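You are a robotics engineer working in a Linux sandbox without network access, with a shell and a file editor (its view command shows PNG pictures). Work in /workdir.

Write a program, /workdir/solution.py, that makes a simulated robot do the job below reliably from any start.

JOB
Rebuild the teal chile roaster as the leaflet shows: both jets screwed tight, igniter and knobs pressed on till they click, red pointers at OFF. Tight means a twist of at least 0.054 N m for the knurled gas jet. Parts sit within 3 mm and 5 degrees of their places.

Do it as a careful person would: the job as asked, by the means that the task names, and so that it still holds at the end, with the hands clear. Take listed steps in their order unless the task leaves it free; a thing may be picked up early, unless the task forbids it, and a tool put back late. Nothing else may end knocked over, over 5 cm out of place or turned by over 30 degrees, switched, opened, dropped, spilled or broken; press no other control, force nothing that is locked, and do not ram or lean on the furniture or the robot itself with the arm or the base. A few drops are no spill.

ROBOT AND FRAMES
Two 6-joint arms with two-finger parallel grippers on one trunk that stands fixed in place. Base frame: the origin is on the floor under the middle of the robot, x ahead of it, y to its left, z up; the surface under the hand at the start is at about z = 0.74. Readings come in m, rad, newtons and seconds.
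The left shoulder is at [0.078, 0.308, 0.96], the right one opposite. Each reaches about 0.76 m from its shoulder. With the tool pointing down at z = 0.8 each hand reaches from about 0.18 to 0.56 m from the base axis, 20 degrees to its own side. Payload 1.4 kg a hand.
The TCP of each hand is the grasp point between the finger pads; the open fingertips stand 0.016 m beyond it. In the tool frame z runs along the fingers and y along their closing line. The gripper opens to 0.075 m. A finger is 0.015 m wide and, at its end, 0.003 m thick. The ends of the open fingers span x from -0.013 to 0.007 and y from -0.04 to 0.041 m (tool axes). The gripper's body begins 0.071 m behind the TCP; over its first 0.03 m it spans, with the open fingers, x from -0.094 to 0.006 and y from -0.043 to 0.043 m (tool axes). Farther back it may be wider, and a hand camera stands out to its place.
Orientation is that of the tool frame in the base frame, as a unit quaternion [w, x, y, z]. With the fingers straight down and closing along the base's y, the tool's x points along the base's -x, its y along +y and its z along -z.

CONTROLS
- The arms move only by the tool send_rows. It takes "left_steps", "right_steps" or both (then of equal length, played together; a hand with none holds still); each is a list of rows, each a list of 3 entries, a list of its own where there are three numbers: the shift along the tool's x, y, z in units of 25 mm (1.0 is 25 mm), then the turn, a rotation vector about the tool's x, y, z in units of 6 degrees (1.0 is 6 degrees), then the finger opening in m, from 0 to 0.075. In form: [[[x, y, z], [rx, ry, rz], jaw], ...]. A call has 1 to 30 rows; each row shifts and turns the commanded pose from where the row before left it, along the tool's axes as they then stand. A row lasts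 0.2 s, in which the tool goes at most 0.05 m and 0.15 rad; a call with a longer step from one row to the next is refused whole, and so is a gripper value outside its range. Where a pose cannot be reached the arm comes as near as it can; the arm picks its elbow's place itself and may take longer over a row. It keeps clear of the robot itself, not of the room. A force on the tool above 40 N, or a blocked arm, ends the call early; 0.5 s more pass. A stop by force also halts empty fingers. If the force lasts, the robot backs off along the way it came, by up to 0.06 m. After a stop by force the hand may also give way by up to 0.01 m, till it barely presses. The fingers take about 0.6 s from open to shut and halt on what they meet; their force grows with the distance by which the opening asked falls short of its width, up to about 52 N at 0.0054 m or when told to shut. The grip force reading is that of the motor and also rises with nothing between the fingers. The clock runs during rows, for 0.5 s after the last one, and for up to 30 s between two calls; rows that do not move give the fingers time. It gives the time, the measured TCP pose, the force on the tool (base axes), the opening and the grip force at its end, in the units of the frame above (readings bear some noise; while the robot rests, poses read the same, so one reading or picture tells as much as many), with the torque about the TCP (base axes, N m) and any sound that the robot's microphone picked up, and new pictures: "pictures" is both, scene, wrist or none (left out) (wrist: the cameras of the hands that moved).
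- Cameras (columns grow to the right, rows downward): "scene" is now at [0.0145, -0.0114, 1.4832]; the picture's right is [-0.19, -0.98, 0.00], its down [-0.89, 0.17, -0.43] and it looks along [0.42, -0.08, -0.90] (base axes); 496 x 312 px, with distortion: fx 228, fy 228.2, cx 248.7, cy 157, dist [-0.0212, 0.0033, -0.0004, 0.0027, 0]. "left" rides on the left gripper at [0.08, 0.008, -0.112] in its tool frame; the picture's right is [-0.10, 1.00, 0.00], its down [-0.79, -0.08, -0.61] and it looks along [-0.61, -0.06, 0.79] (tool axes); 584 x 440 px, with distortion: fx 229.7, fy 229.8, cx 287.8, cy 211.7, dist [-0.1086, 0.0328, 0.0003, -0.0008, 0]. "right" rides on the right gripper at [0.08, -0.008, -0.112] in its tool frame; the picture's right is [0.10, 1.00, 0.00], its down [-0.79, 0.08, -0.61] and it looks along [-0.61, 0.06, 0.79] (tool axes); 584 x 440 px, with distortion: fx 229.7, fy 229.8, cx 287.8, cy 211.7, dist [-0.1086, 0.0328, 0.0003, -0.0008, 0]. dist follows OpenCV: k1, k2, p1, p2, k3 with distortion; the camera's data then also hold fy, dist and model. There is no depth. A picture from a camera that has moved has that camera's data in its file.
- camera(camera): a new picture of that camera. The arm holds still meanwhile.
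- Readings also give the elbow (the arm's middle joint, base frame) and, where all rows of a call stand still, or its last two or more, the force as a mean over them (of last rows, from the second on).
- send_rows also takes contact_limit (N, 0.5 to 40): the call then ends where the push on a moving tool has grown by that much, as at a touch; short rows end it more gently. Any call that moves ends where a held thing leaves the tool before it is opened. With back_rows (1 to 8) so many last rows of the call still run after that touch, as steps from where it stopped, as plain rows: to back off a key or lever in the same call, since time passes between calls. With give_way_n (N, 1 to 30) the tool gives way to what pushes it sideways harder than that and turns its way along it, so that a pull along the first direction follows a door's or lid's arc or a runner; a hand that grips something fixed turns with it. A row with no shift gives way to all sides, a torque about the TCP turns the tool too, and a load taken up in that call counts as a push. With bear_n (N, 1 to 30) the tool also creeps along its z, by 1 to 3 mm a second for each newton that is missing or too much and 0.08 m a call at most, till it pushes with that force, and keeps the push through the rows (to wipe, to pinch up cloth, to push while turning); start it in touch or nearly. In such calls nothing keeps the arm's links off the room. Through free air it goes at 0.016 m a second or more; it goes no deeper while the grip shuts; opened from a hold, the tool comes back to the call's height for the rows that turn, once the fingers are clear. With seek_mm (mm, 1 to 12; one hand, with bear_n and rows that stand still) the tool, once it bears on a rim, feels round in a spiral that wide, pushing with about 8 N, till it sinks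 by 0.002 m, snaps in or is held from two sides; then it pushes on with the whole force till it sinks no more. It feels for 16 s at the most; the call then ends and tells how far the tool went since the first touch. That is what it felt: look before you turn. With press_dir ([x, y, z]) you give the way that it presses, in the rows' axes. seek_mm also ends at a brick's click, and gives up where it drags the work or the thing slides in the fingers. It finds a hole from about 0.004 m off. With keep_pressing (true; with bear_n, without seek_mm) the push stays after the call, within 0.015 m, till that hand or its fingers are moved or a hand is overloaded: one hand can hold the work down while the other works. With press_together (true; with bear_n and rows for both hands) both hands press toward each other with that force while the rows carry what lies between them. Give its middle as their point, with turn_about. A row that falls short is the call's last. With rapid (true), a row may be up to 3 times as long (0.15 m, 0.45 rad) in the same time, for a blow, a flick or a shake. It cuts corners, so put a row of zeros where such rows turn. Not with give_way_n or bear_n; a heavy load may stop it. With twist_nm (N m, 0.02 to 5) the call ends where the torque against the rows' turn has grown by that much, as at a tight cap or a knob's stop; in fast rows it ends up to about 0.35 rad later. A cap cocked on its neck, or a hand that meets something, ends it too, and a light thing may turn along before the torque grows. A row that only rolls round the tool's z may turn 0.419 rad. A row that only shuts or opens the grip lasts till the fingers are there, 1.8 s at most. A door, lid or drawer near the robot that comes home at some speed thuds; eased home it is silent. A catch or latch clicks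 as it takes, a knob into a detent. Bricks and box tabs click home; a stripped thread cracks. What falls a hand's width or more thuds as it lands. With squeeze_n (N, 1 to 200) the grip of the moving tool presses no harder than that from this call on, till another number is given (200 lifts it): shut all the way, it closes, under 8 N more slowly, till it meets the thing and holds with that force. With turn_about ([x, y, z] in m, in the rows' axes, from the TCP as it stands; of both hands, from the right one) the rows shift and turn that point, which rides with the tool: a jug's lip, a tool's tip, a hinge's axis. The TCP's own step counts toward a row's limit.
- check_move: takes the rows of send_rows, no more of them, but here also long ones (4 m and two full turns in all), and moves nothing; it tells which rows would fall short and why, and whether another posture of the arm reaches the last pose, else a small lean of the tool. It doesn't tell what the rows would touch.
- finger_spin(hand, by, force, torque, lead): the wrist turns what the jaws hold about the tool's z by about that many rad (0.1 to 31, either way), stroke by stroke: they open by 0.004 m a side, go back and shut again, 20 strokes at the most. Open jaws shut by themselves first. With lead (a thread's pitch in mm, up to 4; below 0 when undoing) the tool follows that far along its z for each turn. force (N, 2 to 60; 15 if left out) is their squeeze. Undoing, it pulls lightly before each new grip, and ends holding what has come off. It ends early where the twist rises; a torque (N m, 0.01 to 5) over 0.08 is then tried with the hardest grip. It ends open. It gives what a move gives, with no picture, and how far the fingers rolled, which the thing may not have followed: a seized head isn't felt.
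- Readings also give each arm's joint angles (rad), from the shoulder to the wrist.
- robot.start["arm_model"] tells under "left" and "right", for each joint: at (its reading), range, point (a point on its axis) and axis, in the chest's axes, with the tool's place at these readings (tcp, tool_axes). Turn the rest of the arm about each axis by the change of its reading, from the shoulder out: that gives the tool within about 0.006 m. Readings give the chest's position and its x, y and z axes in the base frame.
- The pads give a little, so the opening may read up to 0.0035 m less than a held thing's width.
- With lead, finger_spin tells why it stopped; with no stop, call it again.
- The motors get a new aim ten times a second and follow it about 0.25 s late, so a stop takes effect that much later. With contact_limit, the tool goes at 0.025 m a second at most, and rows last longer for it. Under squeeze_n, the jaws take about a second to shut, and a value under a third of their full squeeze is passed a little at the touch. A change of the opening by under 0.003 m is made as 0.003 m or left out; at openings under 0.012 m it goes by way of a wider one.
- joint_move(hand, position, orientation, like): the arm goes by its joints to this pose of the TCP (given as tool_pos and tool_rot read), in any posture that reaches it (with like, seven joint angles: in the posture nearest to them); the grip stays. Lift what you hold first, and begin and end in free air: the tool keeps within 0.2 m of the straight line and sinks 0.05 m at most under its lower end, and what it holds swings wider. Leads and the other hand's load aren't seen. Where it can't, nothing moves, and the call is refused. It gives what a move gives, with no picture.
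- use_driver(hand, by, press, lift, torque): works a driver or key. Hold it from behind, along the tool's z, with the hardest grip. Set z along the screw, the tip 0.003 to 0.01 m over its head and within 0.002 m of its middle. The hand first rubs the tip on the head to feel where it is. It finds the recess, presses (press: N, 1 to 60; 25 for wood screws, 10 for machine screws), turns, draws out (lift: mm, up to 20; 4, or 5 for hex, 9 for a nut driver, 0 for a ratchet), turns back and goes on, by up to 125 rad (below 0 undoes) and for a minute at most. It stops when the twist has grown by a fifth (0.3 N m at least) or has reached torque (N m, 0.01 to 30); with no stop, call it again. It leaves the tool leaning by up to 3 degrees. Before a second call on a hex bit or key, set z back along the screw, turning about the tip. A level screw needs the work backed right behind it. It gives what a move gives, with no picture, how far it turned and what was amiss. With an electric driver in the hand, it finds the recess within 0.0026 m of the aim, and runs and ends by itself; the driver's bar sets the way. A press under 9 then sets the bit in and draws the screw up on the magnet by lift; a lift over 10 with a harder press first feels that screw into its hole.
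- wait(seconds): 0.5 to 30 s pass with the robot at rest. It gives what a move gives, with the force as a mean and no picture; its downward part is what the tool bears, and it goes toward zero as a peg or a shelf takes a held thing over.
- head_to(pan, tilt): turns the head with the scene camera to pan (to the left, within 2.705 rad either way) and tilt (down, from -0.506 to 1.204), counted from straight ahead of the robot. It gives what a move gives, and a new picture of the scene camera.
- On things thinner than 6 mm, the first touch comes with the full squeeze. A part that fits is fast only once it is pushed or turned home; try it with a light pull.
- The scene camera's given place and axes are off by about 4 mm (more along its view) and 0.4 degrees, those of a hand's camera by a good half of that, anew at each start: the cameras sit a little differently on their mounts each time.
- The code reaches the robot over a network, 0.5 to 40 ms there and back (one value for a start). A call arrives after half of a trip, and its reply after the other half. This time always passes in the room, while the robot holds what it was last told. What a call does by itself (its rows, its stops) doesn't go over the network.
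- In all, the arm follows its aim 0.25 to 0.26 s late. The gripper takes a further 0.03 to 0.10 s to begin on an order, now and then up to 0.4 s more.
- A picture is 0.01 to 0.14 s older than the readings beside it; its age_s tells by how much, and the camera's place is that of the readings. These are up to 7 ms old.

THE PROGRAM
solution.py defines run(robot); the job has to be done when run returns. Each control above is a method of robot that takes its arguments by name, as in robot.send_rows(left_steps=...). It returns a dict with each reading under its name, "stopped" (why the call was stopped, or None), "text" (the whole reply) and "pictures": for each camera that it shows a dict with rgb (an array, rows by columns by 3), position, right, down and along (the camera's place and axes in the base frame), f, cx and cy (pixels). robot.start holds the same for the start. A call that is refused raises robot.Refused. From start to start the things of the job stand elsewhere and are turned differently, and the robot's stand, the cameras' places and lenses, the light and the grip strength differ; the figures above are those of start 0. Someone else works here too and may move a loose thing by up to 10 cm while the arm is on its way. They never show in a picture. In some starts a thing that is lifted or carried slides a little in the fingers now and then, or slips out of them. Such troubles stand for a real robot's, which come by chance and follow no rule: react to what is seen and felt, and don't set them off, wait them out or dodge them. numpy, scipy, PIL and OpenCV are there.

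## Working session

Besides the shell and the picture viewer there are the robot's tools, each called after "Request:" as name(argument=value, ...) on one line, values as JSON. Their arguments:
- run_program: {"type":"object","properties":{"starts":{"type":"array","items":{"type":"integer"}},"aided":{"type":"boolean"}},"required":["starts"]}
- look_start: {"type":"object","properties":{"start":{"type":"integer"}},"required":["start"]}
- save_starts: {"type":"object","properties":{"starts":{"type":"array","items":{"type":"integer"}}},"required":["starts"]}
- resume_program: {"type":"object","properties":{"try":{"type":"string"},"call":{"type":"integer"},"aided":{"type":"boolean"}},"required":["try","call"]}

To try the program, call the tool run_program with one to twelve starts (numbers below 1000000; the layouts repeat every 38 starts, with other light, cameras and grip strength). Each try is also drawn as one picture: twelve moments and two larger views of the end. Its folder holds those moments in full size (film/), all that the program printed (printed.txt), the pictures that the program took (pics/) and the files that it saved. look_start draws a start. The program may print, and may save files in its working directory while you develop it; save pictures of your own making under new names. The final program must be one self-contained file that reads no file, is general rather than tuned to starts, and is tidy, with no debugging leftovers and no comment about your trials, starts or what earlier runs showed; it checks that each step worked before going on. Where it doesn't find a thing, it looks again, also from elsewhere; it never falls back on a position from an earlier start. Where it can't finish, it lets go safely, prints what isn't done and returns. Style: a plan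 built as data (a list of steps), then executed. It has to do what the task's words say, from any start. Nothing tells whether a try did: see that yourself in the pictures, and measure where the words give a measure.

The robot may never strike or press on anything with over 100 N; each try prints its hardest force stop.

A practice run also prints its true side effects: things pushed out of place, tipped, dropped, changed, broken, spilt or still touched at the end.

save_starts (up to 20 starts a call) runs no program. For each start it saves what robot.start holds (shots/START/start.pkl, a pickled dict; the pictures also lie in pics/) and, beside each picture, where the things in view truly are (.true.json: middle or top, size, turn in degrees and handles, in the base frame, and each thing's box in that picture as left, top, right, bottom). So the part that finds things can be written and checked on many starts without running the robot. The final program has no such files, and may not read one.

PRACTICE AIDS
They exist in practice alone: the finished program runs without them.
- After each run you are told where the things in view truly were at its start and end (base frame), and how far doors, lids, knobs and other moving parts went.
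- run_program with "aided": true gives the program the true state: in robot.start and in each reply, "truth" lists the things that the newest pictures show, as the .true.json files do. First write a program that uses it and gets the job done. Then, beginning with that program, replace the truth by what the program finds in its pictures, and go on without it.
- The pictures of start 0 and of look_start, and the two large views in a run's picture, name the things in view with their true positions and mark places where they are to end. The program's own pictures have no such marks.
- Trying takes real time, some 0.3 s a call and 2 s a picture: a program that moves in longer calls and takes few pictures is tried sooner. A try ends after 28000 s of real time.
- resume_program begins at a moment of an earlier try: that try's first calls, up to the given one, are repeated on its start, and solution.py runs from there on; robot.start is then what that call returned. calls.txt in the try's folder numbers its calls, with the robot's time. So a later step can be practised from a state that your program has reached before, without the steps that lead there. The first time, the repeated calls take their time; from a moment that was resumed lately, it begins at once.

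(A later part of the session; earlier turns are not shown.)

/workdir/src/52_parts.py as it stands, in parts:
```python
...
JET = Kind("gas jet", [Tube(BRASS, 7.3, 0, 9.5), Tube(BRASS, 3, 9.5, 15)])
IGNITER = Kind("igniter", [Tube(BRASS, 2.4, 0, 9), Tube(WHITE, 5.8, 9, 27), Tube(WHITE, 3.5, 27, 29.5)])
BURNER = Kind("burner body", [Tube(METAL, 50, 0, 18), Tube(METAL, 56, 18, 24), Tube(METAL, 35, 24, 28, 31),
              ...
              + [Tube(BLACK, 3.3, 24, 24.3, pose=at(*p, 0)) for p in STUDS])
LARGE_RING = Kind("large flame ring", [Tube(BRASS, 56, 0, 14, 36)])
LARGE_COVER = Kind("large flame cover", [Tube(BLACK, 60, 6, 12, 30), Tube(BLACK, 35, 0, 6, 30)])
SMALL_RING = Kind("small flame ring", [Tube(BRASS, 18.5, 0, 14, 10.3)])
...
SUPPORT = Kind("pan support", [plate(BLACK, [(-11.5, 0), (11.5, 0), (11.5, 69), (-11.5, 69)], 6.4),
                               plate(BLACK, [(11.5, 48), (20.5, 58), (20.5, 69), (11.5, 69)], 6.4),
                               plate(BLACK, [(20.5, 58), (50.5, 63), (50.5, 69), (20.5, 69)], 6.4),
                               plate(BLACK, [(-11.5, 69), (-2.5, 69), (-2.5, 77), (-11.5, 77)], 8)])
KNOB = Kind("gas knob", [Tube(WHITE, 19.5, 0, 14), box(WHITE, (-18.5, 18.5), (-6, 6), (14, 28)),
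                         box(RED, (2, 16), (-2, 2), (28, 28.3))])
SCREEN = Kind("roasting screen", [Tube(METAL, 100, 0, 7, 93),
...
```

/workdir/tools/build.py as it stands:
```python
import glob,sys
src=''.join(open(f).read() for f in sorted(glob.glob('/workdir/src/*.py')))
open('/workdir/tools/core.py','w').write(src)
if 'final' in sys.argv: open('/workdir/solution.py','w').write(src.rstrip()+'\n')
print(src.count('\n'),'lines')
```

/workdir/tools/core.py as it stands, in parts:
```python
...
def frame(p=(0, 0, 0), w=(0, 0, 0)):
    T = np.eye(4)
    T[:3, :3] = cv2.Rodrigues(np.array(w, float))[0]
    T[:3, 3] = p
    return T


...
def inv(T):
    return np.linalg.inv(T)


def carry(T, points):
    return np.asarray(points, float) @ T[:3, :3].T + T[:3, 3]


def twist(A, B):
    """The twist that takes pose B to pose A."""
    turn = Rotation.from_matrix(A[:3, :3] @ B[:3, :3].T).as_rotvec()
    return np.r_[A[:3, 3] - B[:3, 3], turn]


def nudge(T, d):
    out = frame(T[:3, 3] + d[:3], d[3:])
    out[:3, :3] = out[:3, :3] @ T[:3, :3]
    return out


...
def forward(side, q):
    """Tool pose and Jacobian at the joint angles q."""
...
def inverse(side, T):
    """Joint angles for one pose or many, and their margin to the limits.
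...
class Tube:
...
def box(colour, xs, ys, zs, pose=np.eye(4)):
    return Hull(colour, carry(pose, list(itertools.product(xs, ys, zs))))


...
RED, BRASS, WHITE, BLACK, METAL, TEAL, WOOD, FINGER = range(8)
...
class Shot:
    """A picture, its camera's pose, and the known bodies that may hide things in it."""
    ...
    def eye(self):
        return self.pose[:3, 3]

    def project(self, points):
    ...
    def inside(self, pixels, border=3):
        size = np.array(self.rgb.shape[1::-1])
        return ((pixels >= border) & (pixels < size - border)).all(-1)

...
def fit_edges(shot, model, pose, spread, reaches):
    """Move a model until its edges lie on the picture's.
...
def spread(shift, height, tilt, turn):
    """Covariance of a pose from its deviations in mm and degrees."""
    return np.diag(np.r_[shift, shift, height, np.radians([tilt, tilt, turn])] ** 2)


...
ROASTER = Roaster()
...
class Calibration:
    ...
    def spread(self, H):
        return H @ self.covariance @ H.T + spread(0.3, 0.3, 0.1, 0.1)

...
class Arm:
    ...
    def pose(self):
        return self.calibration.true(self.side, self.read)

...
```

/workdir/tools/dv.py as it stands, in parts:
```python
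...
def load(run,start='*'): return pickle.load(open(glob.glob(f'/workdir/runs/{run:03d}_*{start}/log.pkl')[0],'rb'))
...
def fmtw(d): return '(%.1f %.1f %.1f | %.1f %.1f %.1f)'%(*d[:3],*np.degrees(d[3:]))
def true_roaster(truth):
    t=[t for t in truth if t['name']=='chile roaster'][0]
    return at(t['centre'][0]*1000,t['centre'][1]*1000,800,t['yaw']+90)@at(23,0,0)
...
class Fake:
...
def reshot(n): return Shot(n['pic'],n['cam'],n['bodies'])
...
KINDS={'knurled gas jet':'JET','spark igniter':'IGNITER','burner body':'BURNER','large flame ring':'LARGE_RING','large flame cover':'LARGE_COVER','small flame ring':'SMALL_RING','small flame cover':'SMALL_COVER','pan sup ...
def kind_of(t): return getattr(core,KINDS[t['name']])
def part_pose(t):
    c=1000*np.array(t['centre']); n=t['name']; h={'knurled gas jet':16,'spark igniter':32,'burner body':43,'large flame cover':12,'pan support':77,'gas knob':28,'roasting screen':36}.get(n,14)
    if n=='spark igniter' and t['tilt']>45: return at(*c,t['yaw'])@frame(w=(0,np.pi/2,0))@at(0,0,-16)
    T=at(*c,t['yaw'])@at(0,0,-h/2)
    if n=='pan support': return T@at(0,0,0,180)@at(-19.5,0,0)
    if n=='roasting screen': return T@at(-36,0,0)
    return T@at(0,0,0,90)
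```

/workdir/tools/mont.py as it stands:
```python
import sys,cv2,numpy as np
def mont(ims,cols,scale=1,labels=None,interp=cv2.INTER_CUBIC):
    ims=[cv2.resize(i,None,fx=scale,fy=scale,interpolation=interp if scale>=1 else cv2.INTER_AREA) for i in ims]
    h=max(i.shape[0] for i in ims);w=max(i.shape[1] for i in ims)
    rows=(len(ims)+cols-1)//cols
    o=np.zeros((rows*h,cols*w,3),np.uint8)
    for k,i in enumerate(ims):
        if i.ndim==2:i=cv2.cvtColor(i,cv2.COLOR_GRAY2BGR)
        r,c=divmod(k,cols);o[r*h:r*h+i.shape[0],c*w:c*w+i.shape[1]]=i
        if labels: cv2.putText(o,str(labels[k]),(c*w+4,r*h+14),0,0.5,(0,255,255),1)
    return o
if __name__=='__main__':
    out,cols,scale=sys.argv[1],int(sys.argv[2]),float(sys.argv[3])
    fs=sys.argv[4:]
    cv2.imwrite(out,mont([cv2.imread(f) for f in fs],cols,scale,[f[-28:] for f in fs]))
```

```bash
cd /workdir; python - <<'E'
p='/workdir/src/52_parts.py'; s=open(p).read()
s=s.replace('Tube(BRASS, 56, 0, 14, 36)','Tube(BRASS, 56, 0, 13.6, 37.2)').replace('[Tube(BLACK, 60, 6, 12, 30), Tube(BLACK, 35, 0, 6, 30)]','[Tube(BLACK, 60, 6, 12, 30), Tube(BLACK, 35.5, 0, 6, 32)]')
s=s.replace('Tube(WHITE, 19.5, 0, 14), box(WHITE, (-18.5, 18.5), (-6, 6), (14, 28))','Tube(WHITE, 19.8, 0, 13), box(WHITE, (-17.5, 17.5), (-5.5, 5.5), (13, 28))').replace('(2, 16), (-2, 2)','(2, 15), (-1.5, 1.5)')
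s=s.replace('Tube(WHITE, 5.8, 9, 27), Tube(WHITE, 3.5, 27, 29.5)','Tube(WHITE, 5.8, 9, 30), Tube(WHITE, 4, 30, 32)').replace('6.4','7.4').replace(', 69)',', 70)')
open(p,'w').write(s)
E
python tools/build.py; cat > tools/bundle.py <<'E'
import sys; sys.path.insert(0,'/workdir/tools')
from dv import *
D=pickle.load(open('/workdir/tools/d32.pkl','rb'))
class World:
    def __init__(s,truth):
        s.items=[(kind_of(t),part_pose(t)) for t in truth if t['name'] in KINDS and t['tilt']==0 and t['name'] not in('roasting screen',)]
        s.items.append((ROASTER,true_roaster(truth)))
        s.hide=[([box(WOOD,(-20,20),(-20,20),(0,16 if K is SUPPORT else 9))],T) for K,T in s.items if K in(SUPPORT,IGNITER)]
    def measure(s,shot,pose,reach):
        out=[]; b=shot.bodies
        for K,T in s.items:
            if not shot.inside(shot.project(carry(pose,T[:3,3])),-30): continue
            shot.bodies=b+[(k.shape,pose@t) for k,t in s.items if t is not T]+[(h,pose@t) for h,t in s.hide]
            try: out.append(K.measure(shot,pose@T,reach))
            except Trouble: pass
        shot.bodies=b
        return [np.concatenate(x) for x in zip(*out)]
if __name__=='__main__':
  for s in map(int,sys.argv[1:]):
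    d=D[s]; W=World(d['truth']); TR=W.items[-1][1]; last={}
    for n in d['notes']:
        if n['side']=='scene' or n['tag']=='fingers': continue
        S=reshot(n); S.bodies=S.bodies[:1]
        P0=n['pose']@inv(TR) if n['tag']=='roaster' else last[n['side']]
        C=frame(S.eye+200*S.pose[:3,:3]@[0,-.3,1]); 
        class Mv:
            def measure(_,shot,pose,reach): return W.measure(shot,pose@inv(C),reach)
        f=fit_edges(S,Mv(),P0@C,spread(6,4,1.5,1.5),(10,8,6,4,3,2,2) if n['tag']!='roaster' else (3,2,2))
        P=f.pose@inv(C); last[n['side']]=P if f.score>.4 and n['tag']!='roaster' else last.get(n['side'],P)
        if n['tag']=='roaster': last[n['side']]=P if s==6 else np.eye(4)
        n['truecam']=inv(P)@S.pose; n['info']=f.information; n['at']=C[:3,3]; n['score']=f.score
        print(s,n['side'][0],n['tag'],'%.2f %d'%(f.score,f.count),fmtw(twist(f.pose,C)),'sd',fmtw(np.sqrt(np.diag(inv(f.information+1e-4*np.eye(6))))),flush=True)
    pickle.dump([{k:n.get(k) for k in('truecam','info','at','score')} for n in d['notes']],open(f'/workdir/tools/b32_{s}.pkl','wb'))
E
(python tools/bundle.py 1 4 6 7 > /tmp/b1.txt & python tools/bundle.py 9 11 12 17 > /tmp/b2.txt; wait); cat /tmp/b1.txt | grep -E "^(1|6) " ; awk '$4<0.5' /tmp/b1.txt /tmp/b2.txt | wc -l
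```

```text
945 lines
1 l roaster 0.68 660 (6.9 -12.2 12.1 | -2.6 -2.4 2.6) sd (0.1 0.1 0.2 | 0.1 0.1 0.0)
1 l roaster 0.79 438 (-9.9 6.0 -11.9 | 2.4 0.6 0.8) sd (0.1 0.1 0.2 | 0.1 0.1 0.1)
1 l roaster 0.38 752 (-1.0 5.8 2.1 | 0.7 0.4 -0.2) sd (0.2 0.2 0.2 | 0.1 0.1 0.1)
1 l survey 0.62 744 (-0.7 6.0 2.9 | -0.4 -0.5 0.2) sd (0.1 0.1 0.1 | 0.1 0.1 0.0)
1 l roaster 0.41 695 (-5.6 -1.5 -2.7 | 0.2 0.2 -0.1) sd (0.3 0.4 0.6 | 0.1 0.2 0.1)
1 l survey 0.68 703 (-1.7 6.0 5.3 | 0.0 0.4 0.0) sd (0.2 0.2 0.4 | 0.1 0.2 0.1)
1 l close 0.00 0 (-2.1 6.2 2.9 | 0.0 0.4 0.0) sd (100.0 100.0 100.0 | 5729.6 5729.6 5729.6)
1 l close 0.57 320 (-2.9 5.2 -4.1 | 1.0 0.8 0.1) sd (6.7 99.6 1.8 | 2.2 1.9 115.3)
1 l close 0.66 702 (-3.2 8.7 -0.6 | -0.3 -0.3 0.1) sd (0.1 0.1 0.1 | 0.1 0.1 0.0)
1 l close 0.68 613 (-4.5 3.2 1.0 | 0.2 0.5 -0.2) sd (0.1 0.1 0.1 | 0.0 0.1 0.0)
1 l close 0.52 406 (0.3 10.7 7.3 | 0.3 -0.2 -0.5) sd (0.3 0.2 0.5 | 0.1 0.1 0.1)
1 l close 0.67 858 (-1.5 2.8 0.9 | 0.0 -0.4 -0.2) sd (0.1 0.1 0.1 | 0.0 0.1 0.0)
1 l close 0.63 690 (-1.6 5.7 3.4 | 0.0 0.4 -0.4) sd (0.1 0.1 0.2 | 0.0 0.1 0.0)
1 r roaster 0.57 689 (2.7 7.5 4.4 | -0.1 -1.7 0.8) sd (0.1 0.1 0.2 | 0.0 0.1 0.0)
1 r roaster 0.63 610 (3.2 -2.0 1.2 | -0.7 0.2 -0.0) sd (0.1 0.2 0.2 | 0.1 0.1 0.1)
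1 r roaster 0.65 714 (-1.7 -5.2 -2.0 | 0.6 0.7 0.1) sd (0.2 0.2 0.3 | 0.1 0.2 0.0)
1 r survey 0.65 714 (1.4 -4.5 -0.2 | 0.5 0.3 0.2) sd (0.2 0.2 0.3 | 0.1 0.2 0.0)
1 r roaster 0.66 184 (2.1 -1.6 -1.2 | -0.3 -0.1 0.5) sd (0.4 1.1 1.5 | 0.2 0.2 0.1)
1 r survey 0.66 184 (2.8 -0.6 -0.4 | -0.1 -0.2 0.2) sd (0.4 1.1 1.5 | 0.2 0.2 0.1)
1 r close 0.60 575 (0.3 -3.0 -0.6 | 0.6 0.2 -0.1) sd (0.2 0.1 0.2 | 0.0 0.1 0.0)
1 r close 0.64 585 (1.4 -3.2 -0.8 | 0.7 -0.2 -0.1) sd (0.2 0.1 0.1 | 0.0 0.1 0.0)
1 r close 0.57 681 (-0.4 -4.1 -0.3 | 0.6 0.5 0.0) sd (0.2 0.2 0.3 | 0.1 0.1 0.0)
1 r close 0.69 751 (0.5 -5.3 -1.6 | 0.6 0.1 0.1) sd (0.1 0.1 0.2 | 0.1 0.1 0.0)
1 r close 0.70 726 (0.2 -5.3 -2.2 | 0.7 0.3 0.2) sd (0.1 0.1 0.2 | 0.1 0.1 0.0)
6 l roaster 0.75 614 (4.9 18.4 -20.7 | 6.3 5.9 -3.4) sd (0.1 0.1 0.2 | 0.1 0.1 0.0)
6 l roaster 0.82 468 (-0.0 -2.9 -10.9 | -0.4 6.3 -2.9) sd (0.1 0.1 0.2 | 0.1 0.1 0.1)
6 l roaster 0.30 623 (28.2 -19.7 1.0 | 1.0 1.2 0.7) sd (0.4 0.3 0.5 | 0.1 0.2 0.1)
6 l survey 0.67 625 (26.5 -10.7 7.9 | 0.6 0.2 0.2) sd (0.1 0.1 0.2 | 0.1 0.1 0.1)
6 l roaster 0.21 747 (49.9 -35.5 3.7 | -0.2 -1.4 -2.0) sd (0.7 0.7 1.0 | 0.2 0.3 0.1)
6 l survey 0.34 774 (37.0 -22.7 12.5 | -0.3 -4.7 -1.9) sd (0.3 0.4 0.4 | 0.1 0.2 0.1)
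6 l close 0.02 171 (49.1 -48.5 13.2 | 0.0 -1.2 -2.1) sd (80.8 59.1 12.0 | 2.9 2.3 27.9)
6 l close 0.07 462 (58.2 -45.8 6.2 | -0.3 -1.2 -2.1) sd (1.3 0.6 0.9 | 0.7 0.6 0.3)
6 l close 0.08 612 (60.2 -40.3 4.8 | 1.5 -2.5 -1.8) sd (0.6 0.5 0.6 | 0.3 0.6 0.2)
6 l close 0.11 259 (58.6 -35.9 2.4 | -0.1 -0.8 -4.0) sd (3.0 1.1 2.9 | 1.0 1.1 0.7)
6 l close 0.11 708 (51.7 -40.2 7.7 | 0.1 -1.1 -3.5) sd (0.3 0.3 0.4 | 0.1 0.3 0.1)
6 l close 0.10 831 (45.4 -37.2 9.4 | -1.1 -0.2 -3.7) sd (0.4 0.4 0.2 | 0.1 0.2 0.1)
6 l close 0.09 451 (44.5 -35.6 9.1 | -0.5 -0.1 -2.6) sd (1.0 0.8 1.1 | 0.2 0.4 0.2)
6 r roaster 0.74 640 (1.4 1.2 -0.6 | -0.1 0.2 -0.8) sd (0.1 0.1 0.2 | 0.0 0.1 0.0)
6 r roaster 0.78 649 (28.3 -15.4 0.0 | -1.3 0.3 -0.1) sd (0.1 0.1 0.2 | 0.0 0.1 0.0)
6 r roaster 0.56 735 (17.6 -12.2 -5.3 | 1.8 0.2 -0.4) sd (0.2 0.2 0.2 | 0.1 0.1 0.0)
6 r survey 0.79 729 (16.1 -17.3 -0.1 | 0.4 -0.1 -1.1) sd (0.2 0.1 0.2 | 0.0 0.1 0.0)
6 r roaster 0.89 121 (14.2 -18.7 -1.7 | -0.3 -0.5 -1.1) sd (3.2 1.6 2.8 | 0.4 0.3 0.5)
6 r survey 0.89 121 (13.8 -16.5 -0.8 | -0.0 -0.5 -1.4) sd (3.2 1.6 2.8 | 0.4 0.3 0.5)
6 r close 0.71 532 (15.4 -13.5 -0.8 | 0.5 -0.0 -1.5) sd (0.2 0.1 0.2 | 0.0 0.1 0.0)
6 r close 0.70 585 (15.2 -15.9 -0.8 | 0.5 -0.0 -1.6) sd (0.1 0.1 0.1 | 0.0 0.1 0.0)
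6 r close 0.72 656 (13.5 -17.3 -0.5 | 0.5 -0.1 -1.4) sd (0.1 0.1 0.1 | 0.0 0.1 0.0)
6 r close 0.76 752 (12.1 -17.1 -0.1 | 0.4 0.3 -1.4) sd (0.1 0.1 0.2 | 0.1 0.1 0.0)
6 r close 0.75 707 (11.1 -17.8 -0.1 | 0.4 0.2 -1.3) sd (0.1 0.1 0.3 | 0.1 0.1 0.0)
16Traceback (most recent call last):
  File "/workdir/tools/bundle.py", line 28, in <module>
    f=fit_edges(S,Mv(),P0@C,spread(6,4,1.5,1.5),(10,8,6,4,3,2,2) if n['tag']!='roaster' else (3,2,2))
  File "/workdir/tools/core.py", line 361, in fit_edges
    points, pixels, normals, offset, weight = model.measure(shot, pose, reach)
    ^^^^^^^^^^^^^^^^^^^^^^^^^^^^^^^^^^^^^^^
ValueError: not enough values to unpack (expected 5, got 0)
```

```bash
cd /workdir; cat > tools/bundle2.py <<'E'
import sys; sys.path.insert(0,'/workdir/tools')
from bundle import *
NAMES=['off%d'%i for i in range(6)]+['gain%d'%i for i in range(6)]+['bx','by','bz','brx','bry']+['tx','ty','tz','trx','try','trz']+['sag1','sag2','sag3','sag4','sag5']+['l2','l3','l4']
Q0=np.array([0,-1.2,1.5,1,0,0])
def basis(side,read):
    q=inverse(side,read)[0]; J=forward(side,q)[1]; R=read[:3,:3]; Z=np.zeros((3,3))
    lev=np.r_[np.abs(J[2,1:4]-[J[2,3],J[2,3],0]),-J[2,4],-J[2,5]]/300
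    r=read[:3,3]-SHOULDER[side]; br=np.array([np.r_[np.cross(e,r),e] for e in np.eye(3)[:2]]).T
    out=np.array([np.cos(q[0]),np.sin(q[0]),0]); L=np.array([np.r_[out*np.cos(a)-[0,0,np.sin(a)],0,0,0] for a in np.cumsum(q[1:4])]).T
    return np.hstack([J,J*(q-Q0),np.eye(6,3),br,np.block([[R,Z],[Z,R]]),J[:,1:]*lev,L])
SIG=np.r_[[.03]*6,[.01]*6,[3]*3,[.005]*2,[4]*3,[.05]*3,[.03]*5,[2]*3]
def mounts(s):
    st=pickle.load(open(f'/workdir/shots/{s}/start.pkl','rb')); return {side:Arm(Fake(st),side,None).mount for side in('left','right')}
if __name__=='__main__':
  for s in map(int,sys.argv[1:]):
    d=D[s]; W=World(d['truth']); TR=W.items[-1][1]; M=mounts(s); out=[]
    for side in('left','right'):
        x=np.zeros(len(SIG)); P=np.diag(SIG**2); first=True
        N=[(i,n) for i,n in enumerate(d['notes']) if n['side']==side and n['tag']!='fingers']
        N=[(i,n) for k,(i,n) in enumerate(N) if not(k+1<len(N) and N[k+1][1]['n']==n['n'])]
        for i,n in N:
            read=n['readcam']@inv(M[side]); handcam=inv(n['bodies'][0][1])@n['cam']; B=basis(side,read)
            hand=nudge(read,B@x)
            if n['tag']=='roaster': hand=TR@inv(n['pose'])@n['bodies'][0][1]
            S=Shot(n['pic'],hand@handcam,[(n['bodies'][0][0],hand)])
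            class Mv:
                def measure(_,shot,pose,reach): return W.measure(shot,pose@inv(hand),reach)
            try: f=fit_edges(S,Mv(),hand,B@P@B.T*2+spread(1.5,1.5,.4,.4),(10,8,6,4,3,2,2) if n['tag']!='roaster' else (3,2,2))
            except ValueError: continue
            true=hand@inv(f.pose)@hand; e=twist(true,read); Nn=inv(f.information/6+1e-4*np.eye(6))+spread(.5,.5,.1,.1)
            print(s,side[0],n['tag'],'%.2f %d'%(f.score,f.count),fmtw(e),'innov',fmtw(e-B@x),flush=True)
            if f.score<.45: continue
            K=P@B.T@inv(B@P@B.T+Nn+spread(.7,.7,.2,.2)); x=x+K@(e-B@x); P=P-K@B@P
            out.append(dict(i=i,side=side,tag=n['tag'],read=read,true=true,noise=Nn,handcam=handcam,score=f.score))
    pickle.dump(out,open(f'/workdir/tools/b32_{s}.pkl','wb'))
E
(python tools/bundle2.py 1 4 6 7 > /tmp/b1.txt & python tools/bundle2.py 9 11 12 17 > /tmp/b2.txt; wait); cat /tmp/b1.txt | grep -E "^(6|1) " ; awk '$4<0.5' /tmp/b1.txt /tmp/b2.txt
```

```text
1 l roaster 0.68 660 (-2.9 11.3 -9.0 | 2.6 2.4 -2.6) innov (-2.9 11.3 -9.0 | 2.6 2.4 -2.6)
1 l roaster 0.78 438 (7.8 8.0 2.8 | 1.8 1.1 -2.8) innov (9.4 -3.0 11.3 | -2.0 -0.6 -0.9)
1 l survey 0.61 745 (-7.1 -1.7 -5.6 | 0.5 3.8 -2.9) innov (3.7 -8.3 -0.1 | 0.1 0.3 0.0)
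1 l survey 0.68 703 (1.7 0.9 4.5 | -0.2 2.2 -2.4) innov (3.5 -1.3 -6.0 | -0.1 0.3 0.8)
1 l close 0.00 0 (-8.1 0.7 -17.9 | 2.1 3.7 -1.9) innov (-0.0 0.0 -0.0 | 0.0 -0.0 -0.0)
1 l close 0.96 331 (-2.5 -2.9 -13.5 | 0.9 3.5 -2.3) innov (3.5 1.9 -0.1 | -0.3 -0.1 0.0)
1 l close 0.65 704 (-3.0 -5.1 -0.4 | -0.3 3.3 -2.8) innov (0.5 -2.0 1.7 | 0.1 0.4 0.3)
1 l close 0.68 613 (-3.0 4.7 -6.8 | 0.9 2.7 -2.4) innov (2.0 1.5 -2.5 | -0.2 -0.3 0.2)
1 l close 0.53 406 (-1.3 -4.8 1.9 | -1.2 2.7 -2.1) innov (-6.9 -3.4 -3.0 | -0.4 0.8 0.9)
1 l close 0.66 858 (-2.0 5.1 -0.5 | 0.5 3.5 -2.4) innov (1.5 1.4 -0.5 | 0.1 0.5 0.1)
1 l close 0.62 692 (-2.0 1.0 0.4 | -0.1 2.7 -2.3) innov (0.1 -0.1 -1.3 | 0.1 -0.3 0.3)
1 r roaster 0.57 689 (-1.0 -7.2 -3.4 | 0.1 1.7 -0.8) innov (-1.0 -7.2 -3.4 | 0.1 1.7 -0.8)
1 r roaster 0.63 610 (-0.9 -7.8 -4.3 | -0.1 1.8 -0.8) innov (-0.6 -0.4 -0.8 | 0.6 0.2 0.3)
1 r survey 0.65 715 (-1.9 0.2 0.7 | 0.8 0.7 -1.3) innov (2.4 3.9 1.2 | 0.1 -0.7 -0.1)
1 r survey 0.66 184 (-4.1 -5.2 -0.8 | 1.6 0.7 -1.2) innov (-0.5 -3.7 0.8 | 0.5 -0.3 -0.4)
1 r close 0.58 576 (-1.1 -1.8 0.4 | 0.6 0.9 -1.2) innov (0.3 0.8 0.1 | -0.2 -0.2 0.2)
1 r close 0.62 585 (-1.3 -2.2 -0.0 | 0.6 1.0 -1.2) innov (-0.1 0.9 0.2 | -0.2 0.0 0.1)
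1 r close 0.57 681 (-1.5 0.2 0.5 | 0.8 0.5 -1.4) innov (-0.0 0.9 -0.6 | -0.1 -0.3 -0.0)
1 r close 0.69 751 (-1.5 0.6 0.7 | 0.8 0.7 -1.3) innov (0.5 2.1 0.6 | -0.1 -0.1 -0.1)
1 r close 0.69 727 (-1.8 1.0 1.3 | 0.8 0.4 -1.4) innov (0.3 1.3 1.0 | -0.2 -0.2 -0.2)
6 l roaster 0.75 614 (-15.0 -10.3 16.2 | -6.3 -5.9 3.4) innov (-15.0 -10.3 16.2 | -6.3 -5.9 3.4)
6 l roaster 0.82 468 (-21.0 -7.2 23.6 | -8.6 -7.6 3.4) innov (-8.6 0.0 6.3 | 0.8 -6.6 2.3)
6 l survey 0.14 429 (-5.0 -6.0 11.9 | -0.8 -7.6 4.5) innov (0.3 4.3 -4.0 | -0.2 0.6 0.3)
6 l survey 0.08 800 (-12.2 -5.4 -2.5 | 0.5 -7.7 3.9) innov (-1.7 1.5 0.3 | -0.7 0.1 0.3)
6 l close 0.15 310 (6.8 -9.5 28.1 | 0.0 -8.7 4.2) innov (2.4 0.2 -1.7 | 0.2 0.2 0.0)
6 l close 0.11 592 (-0.5 -3.4 11.7 | 2.1 -7.6 5.1) innov (-2.5 3.3 -1.6 | -0.9 0.8 1.1)
6 l close 0.29 419 (-10.3 3.5 2.8 | 4.0 -8.0 4.5) innov (-5.0 8.7 7.7 | 0.0 -1.6 0.6)
6 l close 0.59 641 (-4.9 -1.1 -2.0 | -0.6 -8.5 4.2) innov (-2.6 8.1 -13.6 | -1.6 0.3 0.4)
6 l close 0.58 775 (-7.2 -4.2 2.0 | -2.2 -7.6 4.0) innov (-1.3 0.6 -4.1 | -0.4 0.6 -0.1)
6 l close 0.11 614 (-9.0 2.4 -18.1 | 0.6 -7.2 4.0) innov (4.4 2.0 -1.5 | 0.3 -0.5 -0.0)
6 r roaster 0.74 640 (-1.5 -1.7 0.4 | 0.1 -0.2 0.8) innov (-1.5 -1.7 0.4 | 0.1 -0.2 0.8)
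6 r roaster 0.78 649 (-0.8 -1.3 0.3 | 0.2 0.1 0.8) innov (0.1 0.5 -0.4 | 0.1 -0.2 -0.1)
6 r survey 0.79 730 (-0.9 0.7 0.1 | 0.6 -0.8 0.8) innov (1.2 1.7 -0.0 | 0.2 -0.6 0.0)
6 r survey 0.84 120 (-1.9 -3.6 0.8 | 0.4 -0.8 0.8) innov (-0.3 -3.7 0.3 | 0.3 -0.3 -0.1)
6 r close 0.70 532 (-0.3 0.0 0.2 | 0.8 -0.5 0.8) innov (-0.0 -0.1 -0.2 | 0.0 -0.1 0.1)
6 r close 0.71 585 (-0.4 0.6 -0.1 | 0.7 -0.6 0.9) innov (-0.0 0.9 -0.5 | -0.0 -0.1 0.2)
6 r close 0.71 657 (0.1 0.3 -0.6 | 0.6 -0.6 0.8) innov (0.6 0.8 -0.7 | -0.0 -0.0 0.0)
6 r close 0.78 752 (-0.6 0.4 -0.6 | 0.6 -1.0 0.7) innov (-0.2 0.7 -0.5 | 0.0 -0.4 -0.0)
6 r close 0.74 708 (-0.7 0.6 -0.4 | 0.5 -1.1 0.6) innov (-0.2 0.8 -0.2 | -0.0 -0.3 -0.1)
1 l close 0.00 0 (-8.1 0.7 -17.9 | 2.1 3.7 -1.9) innov (-0.0 0.0 -0.0 | 0.0 -0.0 -0.0)
6 l survey 0.14 429 (-5.0 -6.0 11.9 | -0.8 -7.6 4.5) innov (0.3 4.3 -4.0 | -0.2 0.6 0.3)
6 l survey 0.08 800 (-12.2 -5.4 -2.5 | 0.5 -7.7 3.9) innov (-1.7 1.5 0.3 | -0.7 0.1 0.3)
6 l close 0.15 310 (6.8 -9.5 28.1 | 0.0 -8.7 4.2) innov (2.4 0.2 -1.7 | 0.2 0.2 0.0)
6 l close 0.11 592 (-0.5 -3.4 11.7 | 2.1 -7.6 5.1) innov (-2.5 3.3 -1.6 | -0.9 0.8 1.1)
6 l close 0.29 419 (-10.3 3.5 2.8 | 4.0 -8.0 4.5) innov (-5.0 8.7 7.7 | 0.0 -1.6 0.6)
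6 l close 0.11 614 (-9.0 2.4 -18.1 | 0.6 -7.2 4.0) innov (4.4 2.0 -1.5 | 0.3 -0.5 -0.0)
```

```bash
cd /workdir; python - <<'E'
p='tools/bundle2.py'; s=open(p).read()
s=s.replace("            except ValueError: continue\n","""            except ValueError: continue
            if f.score<.55:
                rng=np.random.default_rng(0); C=B@P@B.T*3+spread(5,5,1,1)
                for k in range(14):
                    try: g=fit_edges(S,Mv(),nudge(hand,rng.multivariate_normal(np.zeros(6),C)),C,(20,16,12,10,8,6,4,3,2,2))
                    except ValueError: continue
                    if g.score>f.score and g.count>100: f=g
                    if f.score>.6: break
""")
open(p,'w').write(s)
E
(python tools/bundle2.py 6 > /tmp/b1.txt & python tools/bundle2.py 1 > /tmp/b2.txt; wait); cat > /tmp/a.py <<'E'
import sys; sys.path.insert(0,'/workdir/tools')
from dv import *
np.set_printoptions(precision=1,suppress=True,linewidth=190)
for s in (1,6,7,11,12,17):
    for o in pickle.load(open(f'/workdir/tools/b32_{s}.pkl','rb')):
        if o['side']=='right' and s not in(1,17): continue
        q=inverse(o['side'],o['read'])[0]; q2=inverse(o['side'],o['true'])[0]; e=twist(o['true'],o['read']); R=o['read'][:3,:3]
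        print(s,o['side'][0],o['tag'][0],'%.2f'%o['score'],np.degrees(q).round().astype(int),'dq',np.degrees(q2-q),'tool',e[:3]@R,np.degrees(e[3:]@R))
E
python /tmp/a.py
```

```text
1 l r 0.68 [-29 -32  27  63   0  -1] dq [ 0.8  2.5 -3.8  4.6 -0.8  3.5] tool [11.5  8.5  3.5] [0.4 3.3 2.8]
1 l r 0.78 [-35 -37  39  57   2  51] dq [ 1.3  2.7 -6.3  5.4 -1.3  3.9] tool [ 6.7  9.3 -1.1] [1.9 0.6 2.9]
1 l s 0.61 [ -3 -27  18  82   1  -5] dq [-0.3  3.9 -6.6  6.5 -0.3  2.5] tool [ 8.5 -1.4  3.3] [0.2 3.7 2.9]
1 l s 0.68 [ -6 -57  70  74   1  -5] dq [ 0.1  2.3 -4.4  4.3 -0.6  2.5] tool [-2.   1.  -4.3] [0.4 2.2 2.3]
1 l c 0.96 [  5 -27  44  20   1  -3] dq [-0.2  3.1 -5.1  5.5 -0.9  2.3] tool [12.4 -2.2  6.1] [0.9 3.5 2.4]
1 l c 0.65 [  7 -30  41  68   1  -3] dq [-0.6  3.7 -7.   6.6 -0.3  2.1] tool [ 3.8 -4.5 -0.4] [0.3 3.3 2.8]
1 l c 0.68 [-13 -28  36  58   1  -3] dq [ 0.4  3.3 -5.4  5.  -0.8  2.7] tool [6.2 4.2 4.7] [0.5 2.9 2.3]
1 l c 0.53 [  8 -54  90  52   1  -4] dq [-0.5  1.8 -3.2  4.2 -0.8  1.5] tool [ 2.1 -4.4 -2.1] [0.7 2.9 2.1]
1 l c 0.66 [-14 -31  39  74   1  -4] dq [ 0.5  4.5 -8.3  7.3 -0.7  2.9] tool [2.9 4.6 0.1] [0.5 3.5 2.4]
1 l c 0.62 [ -6 -37  53  71   1  -4] dq [ 0.1  2.6 -4.7  4.7 -0.5  2.3] tool [ 2.   0.9 -0.5] [0.4 2.7 2.3]
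1 r r 0.57 [ 29 -31  25  64  -1   1] dq [-0.8  0.6 -0.8  1.6  0.8  0.4] tool [ 5.5 -5.8  0.7] [-0.4  1.4  1.1]
1 r r 0.63 [ 36 -35  36  60  -4 -54] dq [-0.8  0.5 -0.6  1.7  0.9  0.5] tool [8.6 2.2 1.4] [-1.6  0.6  1.1]
1 r s 0.65 [  9 -52  59  82  -2   1] dq [-0.4  0.1 -0.3  0.7  0.8  0.9] tool [ 1.9  0.5 -0.7] [-0.8  0.6  1.3]
1 r s 0.66 [ -1 -36  32  73  -2   1] dq [-1.1 -0.3  0.5  0.5  1.4  0.6] tool [ 4.  -5.3 -0.5] [-1.1  0.8  1.6]
1 r c 0.58 [ 17 -38  52  75  -2   0] dq [-0.6  0.4 -0.8  1.1  0.8  0.7] tool [ 1.5 -1.5 -0.4] [-0.8  0.7  1.2]
1 r c 0.62 [ 15 -30  36  79  -2   0] dq [-0.6  0.7 -1.2  1.4  0.8  0.7] tool [ 1.8 -1.8 -0.1] [-0.7  0.9  1.2]
1 r c 0.57 [  7 -50  68  72  -2   0] dq [-0.4  0.1 -0.2  0.5  0.8  1. ] tool [ 1.4  0.4 -0.5] [-0.8  0.5  1.4]
1 r c 0.69 [  3 -38  42  81  -2   0] dq [-0.3  0.4 -0.8  1.1  0.8  1.1] tool [ 1.4  0.6 -0.9] [-0.7  0.6  1.4]
1 r c 0.69 [ -2 -38  42  82  -2   0] dq [-0.2  0.  -0.3  0.8  0.7  1.3] tool [ 1.7  0.9 -1.5] [-0.6  0.5  1.5]
6 l r 0.75 [-33 -41  39  62   0  -1] dq [ -1.7 -11.4  19.2 -16.1   1.2  -5.3] tool [ -1.6 -16.7 -17.7] [ 0.2 -8.4 -4. ]
6 l r 0.82 [-39 -33  32  72   8  56] dq [ -2.  -16.1  26.1 -20.7   0.7  -5.6] tool [-10.7 -10.9 -28.5] [-8.6 -6.5 -5.4]
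6 l s 0.66 [ -1 -37  38  72  -1   4] dq [  0.3 -17.9  30.8 -21.7  -0.3  -3.5] tool [ 25.3  -3.4 -16.8] [-0.2 -8.9 -3.6]
6 l s 0.69 [ -5 -47  55  90  -1   4] dq [  0.  -10.3  20.8 -15.3  -0.   -4.3] tool [25.  -4.2 25.1] [-0.1 -4.8 -4.2]
6 l c 0.94 [  8 -25  39  49  -1   5] dq [  0.6 -11.7  21.8 -18.3  -0.   -4.8] tool [  1.3   1.6 -18.8] [-0.6 -8.2 -5.1]
6 l c 0.72 [  9 -27  40  81  -1   5] dq [  0.7 -10.7  19.1 -16.    0.2  -3.5] tool [ 5.7  2.7 -0.7] [-0.6 -7.6 -4. ]
6 l c 0.58 [ -4 -29  45  79  -2   5] dq [  0.2 -10.5  18.9 -16.9  -0.1  -3.9] tool [ 4.5 -1.8  2.3] [-0.4 -8.4 -3.9]
6 l c 0.57 [-11 -30  41  75  -2   5] dq [ -0.2 -11.2  20.  -16.8  -0.3  -4.2] tool [ 6.1 -6.4 -3.1] [-0.1 -7.9 -3.7]
7 l r 0.57 [-25 -32  26  68   0  -1] dq [ 0.7 -2.1  4.1 -1.9 -1.2 -0.9] tool [ 4.7  2.6 -1.8] [ 0.9  0.1 -1.5]
7 l r 0.83 [-31 -37  38  65   4  55] dq [ 0.9 -1.9  3.8 -2.1 -1.4 -0.9] tool [ 6.6 -2.5 -0.3] [ 0.5 -1.  -1.7]
7 l s 0.78 [  4 -37  36  71   1   1] dq [ 0.6 -1.7  3.6 -2.4 -1.6 -1.8] tool [ 2.4 -0.3  0.4] [ 1.4 -0.6 -2.4]
7 l s 0.69 [  2 -56  66  80   2  -1] dq [ 0.8 -0.6  0.7 -0.5 -1.5 -1.4] tool [ 0.4  0.1 -1.1] [ 1.5 -0.5 -2.3]
7 l c 0.87 [ -4 -29  41  34   2   1] dq [ 0.8 -1.2  2.8 -2.  -1.8 -1.3] tool [ 3.1  2.9 -1.1] [ 1.2 -0.4 -1.9]
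7 l c 0.83 [  9 -24  37  32   2   1] dq [ 0.7 -1.1  2.5 -1.7 -1.7 -1.7] tool [ 2.3  1.6 -1.3] [ 1.2 -0.3 -2.2]
7 l c 0.79 [ 16 -26  34  82   1   1] dq [ 0.4 -0.2 -0.3  0.4 -1.2 -1.8] tool [-0.4 -1.4 -3.1] [ 1.2 -0.1 -2.2]
7 l c 0.72 [ -8 -28  36  66   2   1] dq [ 0.7 -1.2  2.8 -2.2 -1.3 -1.6] tool [1.9 1.6 1.5] [ 1.1 -0.6 -2.3]
7 l c 0.72 [ -1 -29  39  64   2   1] dq [ 0.6 -0.8  1.7 -1.2 -1.4 -1.7] tool [1.4 0.2 0.1] [ 1.2 -0.3 -2.3]
7 l c 0.70 [ -9 -49  74  65   2   1] dq [ 0.8 -0.5  0.7 -0.6 -1.1 -1.6] tool [ 0.9  1.1 -0.2] [ 1.1 -0.3 -2.4]
7 l c 0.67 [  2 -47  71  66   1   1] dq [ 0.8 -1.1  1.6 -1.4 -1.2 -1.8] tool [ 1.1  0.7 -0.7] [ 1.2 -0.8 -2.6]
11 l r 0.71 [-33 -35  31  66   0  -1] dq [0.  0.4 0.  0.8 0.8 2.8] tool [5.4 4.8 2.4] [-0.8  1.2  2.7]
11 l r 0.82 [-39 -38  39  65   2  51] dq [ 0.2  0.9 -1.4  1.8  0.6  3.2] tool [5.3 1.5 1.5] [0.7 1.4 3.1]
11 l s 0.79 [ -4 -39  40  68   0  -4] dq [-0.4  0.4 -0.5  1.1  0.5  2.1] tool [ 3.9 -0.3  0.8] [-0.4  1.   2.5]
11 l s 0.71 [ -8 -58  69  77   0  -5] dq [-0.1  1.3 -2.3  2.4  0.3  2.6] tool [-0.   2.4 -2.3] [-0.4  1.4  2.6]
11 l c 0.87 [ -8 -32  41  47   0  -3] dq [-0.3  1.3 -1.9  2.   0.6  2.7] tool [4.1 0.7 2.6] [-0.4  1.4  3. ]
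11 l c 0.83 [  4 -32  46  46   0  -3] dq [-0.5  0.7 -0.9  1.4  0.5  2.4] tool [ 4.4 -1.7  1.4] [-0.2  1.2  2.8]
11 l c 0.69 [ 10 -43  67  65   0  -3] dq [-0.9  0.7 -1.9  2.4  0.8  1.7] tool [ 1.1 -2.4 -3. ] [-0.9  1.2  2.6]
11 l c 0.73 [-14 -32  44  69   0  -4] dq [-0.   1.2 -2.   1.8  0.5  2.5] tool [1.  3.2 1.1] [-0.5  1.   2.5]
11 l c 0.73 [ -7 -31  42  69   0  -3] dq [-0.2  1.6 -2.8  2.6  0.4  2.3] tool [1.2 1.  0.6] [-0.4  1.3  2.6]
11 l c 0.76 [-17 -39  54  72   0  -3] dq [ 0.   0.7 -1.1  1.   0.5  2.6] tool [-0.   3.6  0.7] [-0.5  0.6  2.6]
11 l c 0.58 [ -6 -41  58  71   0  -3] dq [-0.3  1.3 -2.4  2.4  0.4  2.3] tool [ 0.3  0.7 -0.9] [-0.5  1.3  2.7]
12 l r 0.77 [-35 -34  31  61   0   0] dq [ 0.7 -1.   2.3 -0.3 -0.3 -2. ] tool [ 6.8  4.3 -0.9] [-0.1  1.  -2.5]
12 l r 0.80 [-42 -26  17  75   2  56] dq [ 1.  -1.2  2.6 -0.3 -0.9 -1.6] tool [10.1 -3.2  0.6] [ 1.2  0.2 -2.5]
12 l s 0.73 [ -8 -38  38  69   1   1] dq [ 0.2 -0.6  1.4 -0.3 -0.3 -2.5] tool [ 4.2 -1.2  0.6] [ 0.3  0.5 -2.6]
12 l s 0.68 [-14 -55  65  79   1   1] dq [ 0.4 -0.7  0.7  0.1 -0.1 -2.4] tool [ 3.2  0.3 -1.8] [ 0.   0.2 -2.7]
12 l c 0.90 [  1 -24  32  53   1   2] dq [ 0.3  0.3 -0.3  1.  -0.5 -2.2] tool [3.8 0.4 0.2] [ 0.3  0.9 -2.5]
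12 l c 0.68 [  1 -33  48  74   1   2] dq [ 0.  -1.   1.2 -0.4 -0.1 -2.5] tool [ 1.6 -1.8 -2.9] [ 0.1 -0.2 -2.5]
12 l c 0.71 [-21 -31  43  65   1   2] dq [ 0.6 -0.3  1.  -0.4 -0.6 -1.9] tool [3.1 1.7 1.1] [ 0.5  0.3 -2.5]
12 l c 0.59 [-12 -32  44  68   1   2] dq [ 0.4  1.3 -2.5  2.6 -0.3 -2. ] tool [ 1.8  0.8 -0.7] [ 0.2  1.4 -2.4]
12 l c 0.56 [-28 -48  72  65   1   2] dq [ 0.7  0.6 -1.4  2.1 -0.5 -2.1] tool [ 1.9  1.6 -2.3] [ 0.5  1.3 -2.8]
12 l c 0.59 [-14 -45  67  67   1   2] dq [ 0.5  0.7 -1.5  2.  -0.3 -2.1] tool [ 1.4  0.9 -2. ] [ 0.3  1.2 -2.5]
17 l r 0.78 [-27 -36  31  71   0   0] dq [-1.4 -0.8  1.5 -1.   4.2 -0.6] tool [ 0.3 -2.  -1.3] [-3.6 -0.4  0.7]
17 l r 0.89 [-32 -34  30  77   0  53] dq [-1.2 -1.1  1.9 -1.4  3.8 -0.3] tool [-1.1  0.4 -3.4] [-2.6  2.4  0.9]
17 l s 0.62 [  4 -38  38  71  -4   0] dq [-1.3  0.2 -0.5  0.4  3.6 -0.5] tool [-0.3 -2.2 -0.2] [-3.1  0.1  0.8]
17 l s 0.76 [  3 -57  67  80  -3  -1] dq [-1.1 -0.9  1.2 -0.9  3.1 -0.3] tool [ 1.1  1.9 -0.3] [-3.1 -0.7  0.8]
17 l c 0.96 [ -3 -28  40  30  -3   0] dq [-1.2 -0.7  1.7 -1.3  3.9 -0.2] tool [ 1.5 -2.6 -0.3] [-3.  -0.3  0.6]
17 l c 0.96 [ 10 -25  40  31  -3   0] dq [-1.3 -1.4  3.1 -2.   3.5 -0.5] tool [ 3.  -4.2 -2.1] [-2.7 -0.3  0.4]
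17 l c 0.73 [ 15 -29  39  79  -3  -1] dq [-1.5 -1.9  3.4 -2.4  3.4 -0.5] tool [ 2.1 -2.3 -0.3] [-3.4 -0.9  1. ]
17 l c 0.62 [ -8 -27  36  81  -3   0] dq [-1.3 -0.6  1.1 -1.1  3.4 -0.4] tool [-0.4 -1.1  1. ] [-3.4 -0.5  0.9]
17 l c 0.63 [  1 -29  38  77  -3   0] dq [-1.5 -1.1  2.1 -1.6  3.7 -0.6] tool [ 0.7 -2.   0.2] [-3.5 -0.6  0.9]
17 l c 0.73 [ -9 -58  90  58  -3   0] dq [-1.5 -0.6  0.6 -0.6  3.5 -0.7] tool [ 0.2  1.  -0.4] [-3.5 -0.5  0.9]
17 l c 0.62 [ 11 -66 103  53  -3   0] dq [-1.5 -0.8  1.2 -1.1  3.1 -0.6] tool [1.5 1.3 0.4] [-3.1 -0.7  0.8]
17 r r 0.69 [ 35 -33  30  62   0   0] dq [ 0.4 -1.4  2.5 -1.1 -1.9  3.2] tool [ 2.9  1.  -2.1] [ 1.7 -0.   2.8]
17 r r 0.81 [ 29 -33  31  63   4  52] dq [ 0.6 -1.5  2.6 -1.1 -2.   3.4] tool [ 2.2  1.1 -1.6] [ 1.  -1.4  2.8]
17 r s 0.77 [ 14 -48  53  85   2  -2] dq [ 0.6 -1.   1.5 -1.1 -1.6  3.7] tool [ 1.   2.4 -0.8] [ 1.6 -0.7  3. ]
17 r s 0.71 [  3 -33  28  76   1  -2] dq [ 0.2 -2.3  4.3 -2.9 -1.3  3.4] tool [ 1.   0.8 -1.4] [ 1.3 -1.   3.2]
17 r c 0.65 [ 24 -43  63  71   1  -3] dq [ 0.5 -0.9  1.3 -1.  -1.9  3.5] tool [ 1.2  0.6 -0.7] [ 1.9 -0.5  3. ]
17 r c 0.69 [ 22 -32  43  80   1  -3] dq [ 0.6 -1.1  1.8 -1.3 -1.9  3.5] tool [ 0.9  1.8 -0.2] [ 1.9 -0.5  2.9]
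17 r c 0.70 [ 13 -58  81  67   1  -3] dq [ 0.7 -1.   1.1 -1.  -1.8  3.7] tool [ 0.6  1.7 -0.9] [ 1.8 -0.8  3. ]
17 r c 0.70 [  9 -44  54  81   1  -3] dq [ 0.7 -1.4  2.  -1.6 -1.8  3.8] tool [ 0.7  2.7 -1.1] [ 1.8 -1.   3.1]
17 r c 0.76 [  4 -44  55  80   1  -3] dq [ 0.7 -1.2  1.7 -1.3 -1.8  3.9] tool [ 0.8  2.8 -1.3] [ 1.8 -0.8  3.1]
```

```bash
cd /workdir; cut -c1-220 runs/032_start6/printed.txt | head -50; python - <<'E'
import sys; sys.path.insert(0,'/workdir/tools')
from dv import *
D=pickle.load(open('/workdir/tools/d32.pkl','rb'))
for t in D[6]['truth']: print(t['name'],t['centre'],t['yaw'],t['tilt'])
for n in D[6]['notes'][:12]: print(n['tag'],n['n'],[ (t['centre'],t['yaw']) for t in n['truth'] if t['name']=='chile roaster'])
E
```

```text
#4 t7 fingers (261.1 295.2 913.1 | yaw 63.2 tilt 0.3) score 0.87 n 96 [ 2.8 -0.4  0.9]
#7 t12 roaster (583.1 13.8 777.6 | yaw -5.2 tilt 8.5) score 0.87 n 348 (2.2 20.6 -22.4 | 6.2 5.8 -3.2)
#10 t17 roaster (578.4 -11.9 784.8 | yaw -4.8 tilt 6.2) score 0.85 n 392 (-2.6 -5.1 -15.2 | -0.3 6.2 -2.8)
#13 t23 roaster (612.3 -26.5 796.6 | yaw -1.1 tilt 1.3) score 0.72 n 186 (11.9 -15.7 -3.4 | 0.8 1.0 2.1)
#16 t26 roaster (621.8 -48.0 807.7 | yaw -4.0 tilt 0.9) score 0.38 n 341 (8.3 -20.2 7.7 | -0.3 -0.8 -3.1)
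#40 t59 fingers (261.1 -299.9 911.5 | yaw -57.7 tilt 0.5) score 0.85 n 96 [-0.8  0.2 -0.3]
#43 t64 roaster (582.4 -5.7 799.6 | yaw -2.7 tilt 0.7) score 0.80 n 363 (-31.1 22.0 -0.4 | -0.5 0.5 -1.7)
#46 t69 roaster (609.2 -22.6 799.9 | yaw -2.1 tilt 1.8) score 0.85 n 374 (-1.0 4.0 -0.1 | -1.7 0.4 -0.7)
#49 t75 roaster (599.7 -20.6 802.9 | yaw -2.4 tilt 1.1) score 0.89 n 320 (-6.6 5.2 2.9 | 1.1 0.1 -0.4)
#52 t79 roaster (601.0 -25.7 797.3 | yaw -2.9 tilt 0.3) score 0.91 n 121 (-2.4 -1.8 -2.7 | -0.2 -0.2 -0.1)
chile roaster [0.558, -0.006, 0.779] -92.0 0
burner body [0.72, 0.212, 0.767] 164.0 6
large flame ring [0.647, 0.367, 0.753] -90.0 0
large flame cover [0.498, 0.365, 0.752] -90.0 0
small flame ring [0.385, 0.387, 0.747] 158.0 0
small flame cover [0.489, 0.259, 0.753] 175.0 0
pan support [0.466, -0.289, 0.784] -176.0 0
pan support [0.468, -0.329, 0.784] -176.0 0
pan support [0.47, -0.369, 0.784] -176.0 0
pan support [0.473, -0.409, 0.784] -176.0 0
roasting screen [0.622, -0.3, 0.758] -90.0 0
knurled gas jet [0.418, -0.192, 0.77] -86.0 0
knurled gas jet [0.463, -0.189, 0.77] -86.0 0
gas knob [0.521, 0.198, 0.76] 7.0 0
gas knob [0.382, 0.281, 0.754] 124.0 0
mill spindle [0.445, 0.498, 0.838] -90.0 0
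burner board [0.56, 0.295, 0.743] -90.0 0
spark igniter [0.5, -0.221, 0.746] -39.0 90
parts stand [0.447, -0.3, 0.751] -86.0 0
scene 2 [([0.558, -0.006, 0.779], -92.0)]
fingers 4 [([0.558, -0.006, 0.779], -92.0)]
roaster 7 [([0.558, -0.006, 0.779], -92.0)]
roaster 10 [([0.558, -0.006, 0.779], -92.0)]
roaster 13 [([0.558, -0.006, 0.779], -92.0)]
survey 13 [([0.558, -0.006, 0.779], -92.0)]
roaster 16 [([0.558, -0.006, 0.779], -92.0)]
survey 16 [([0.558, -0.006, 0.779], -92.0)]
close 19 [([0.558, -0.006, 0.779], -92.0)]
close 22 [([0.558, -0.006, 0.779], -92.0)]
close 25 [([0.558, -0.006, 0.779], -92.0)]
close 28 [([0.558, -0.006, 0.779], -92.0)]
```

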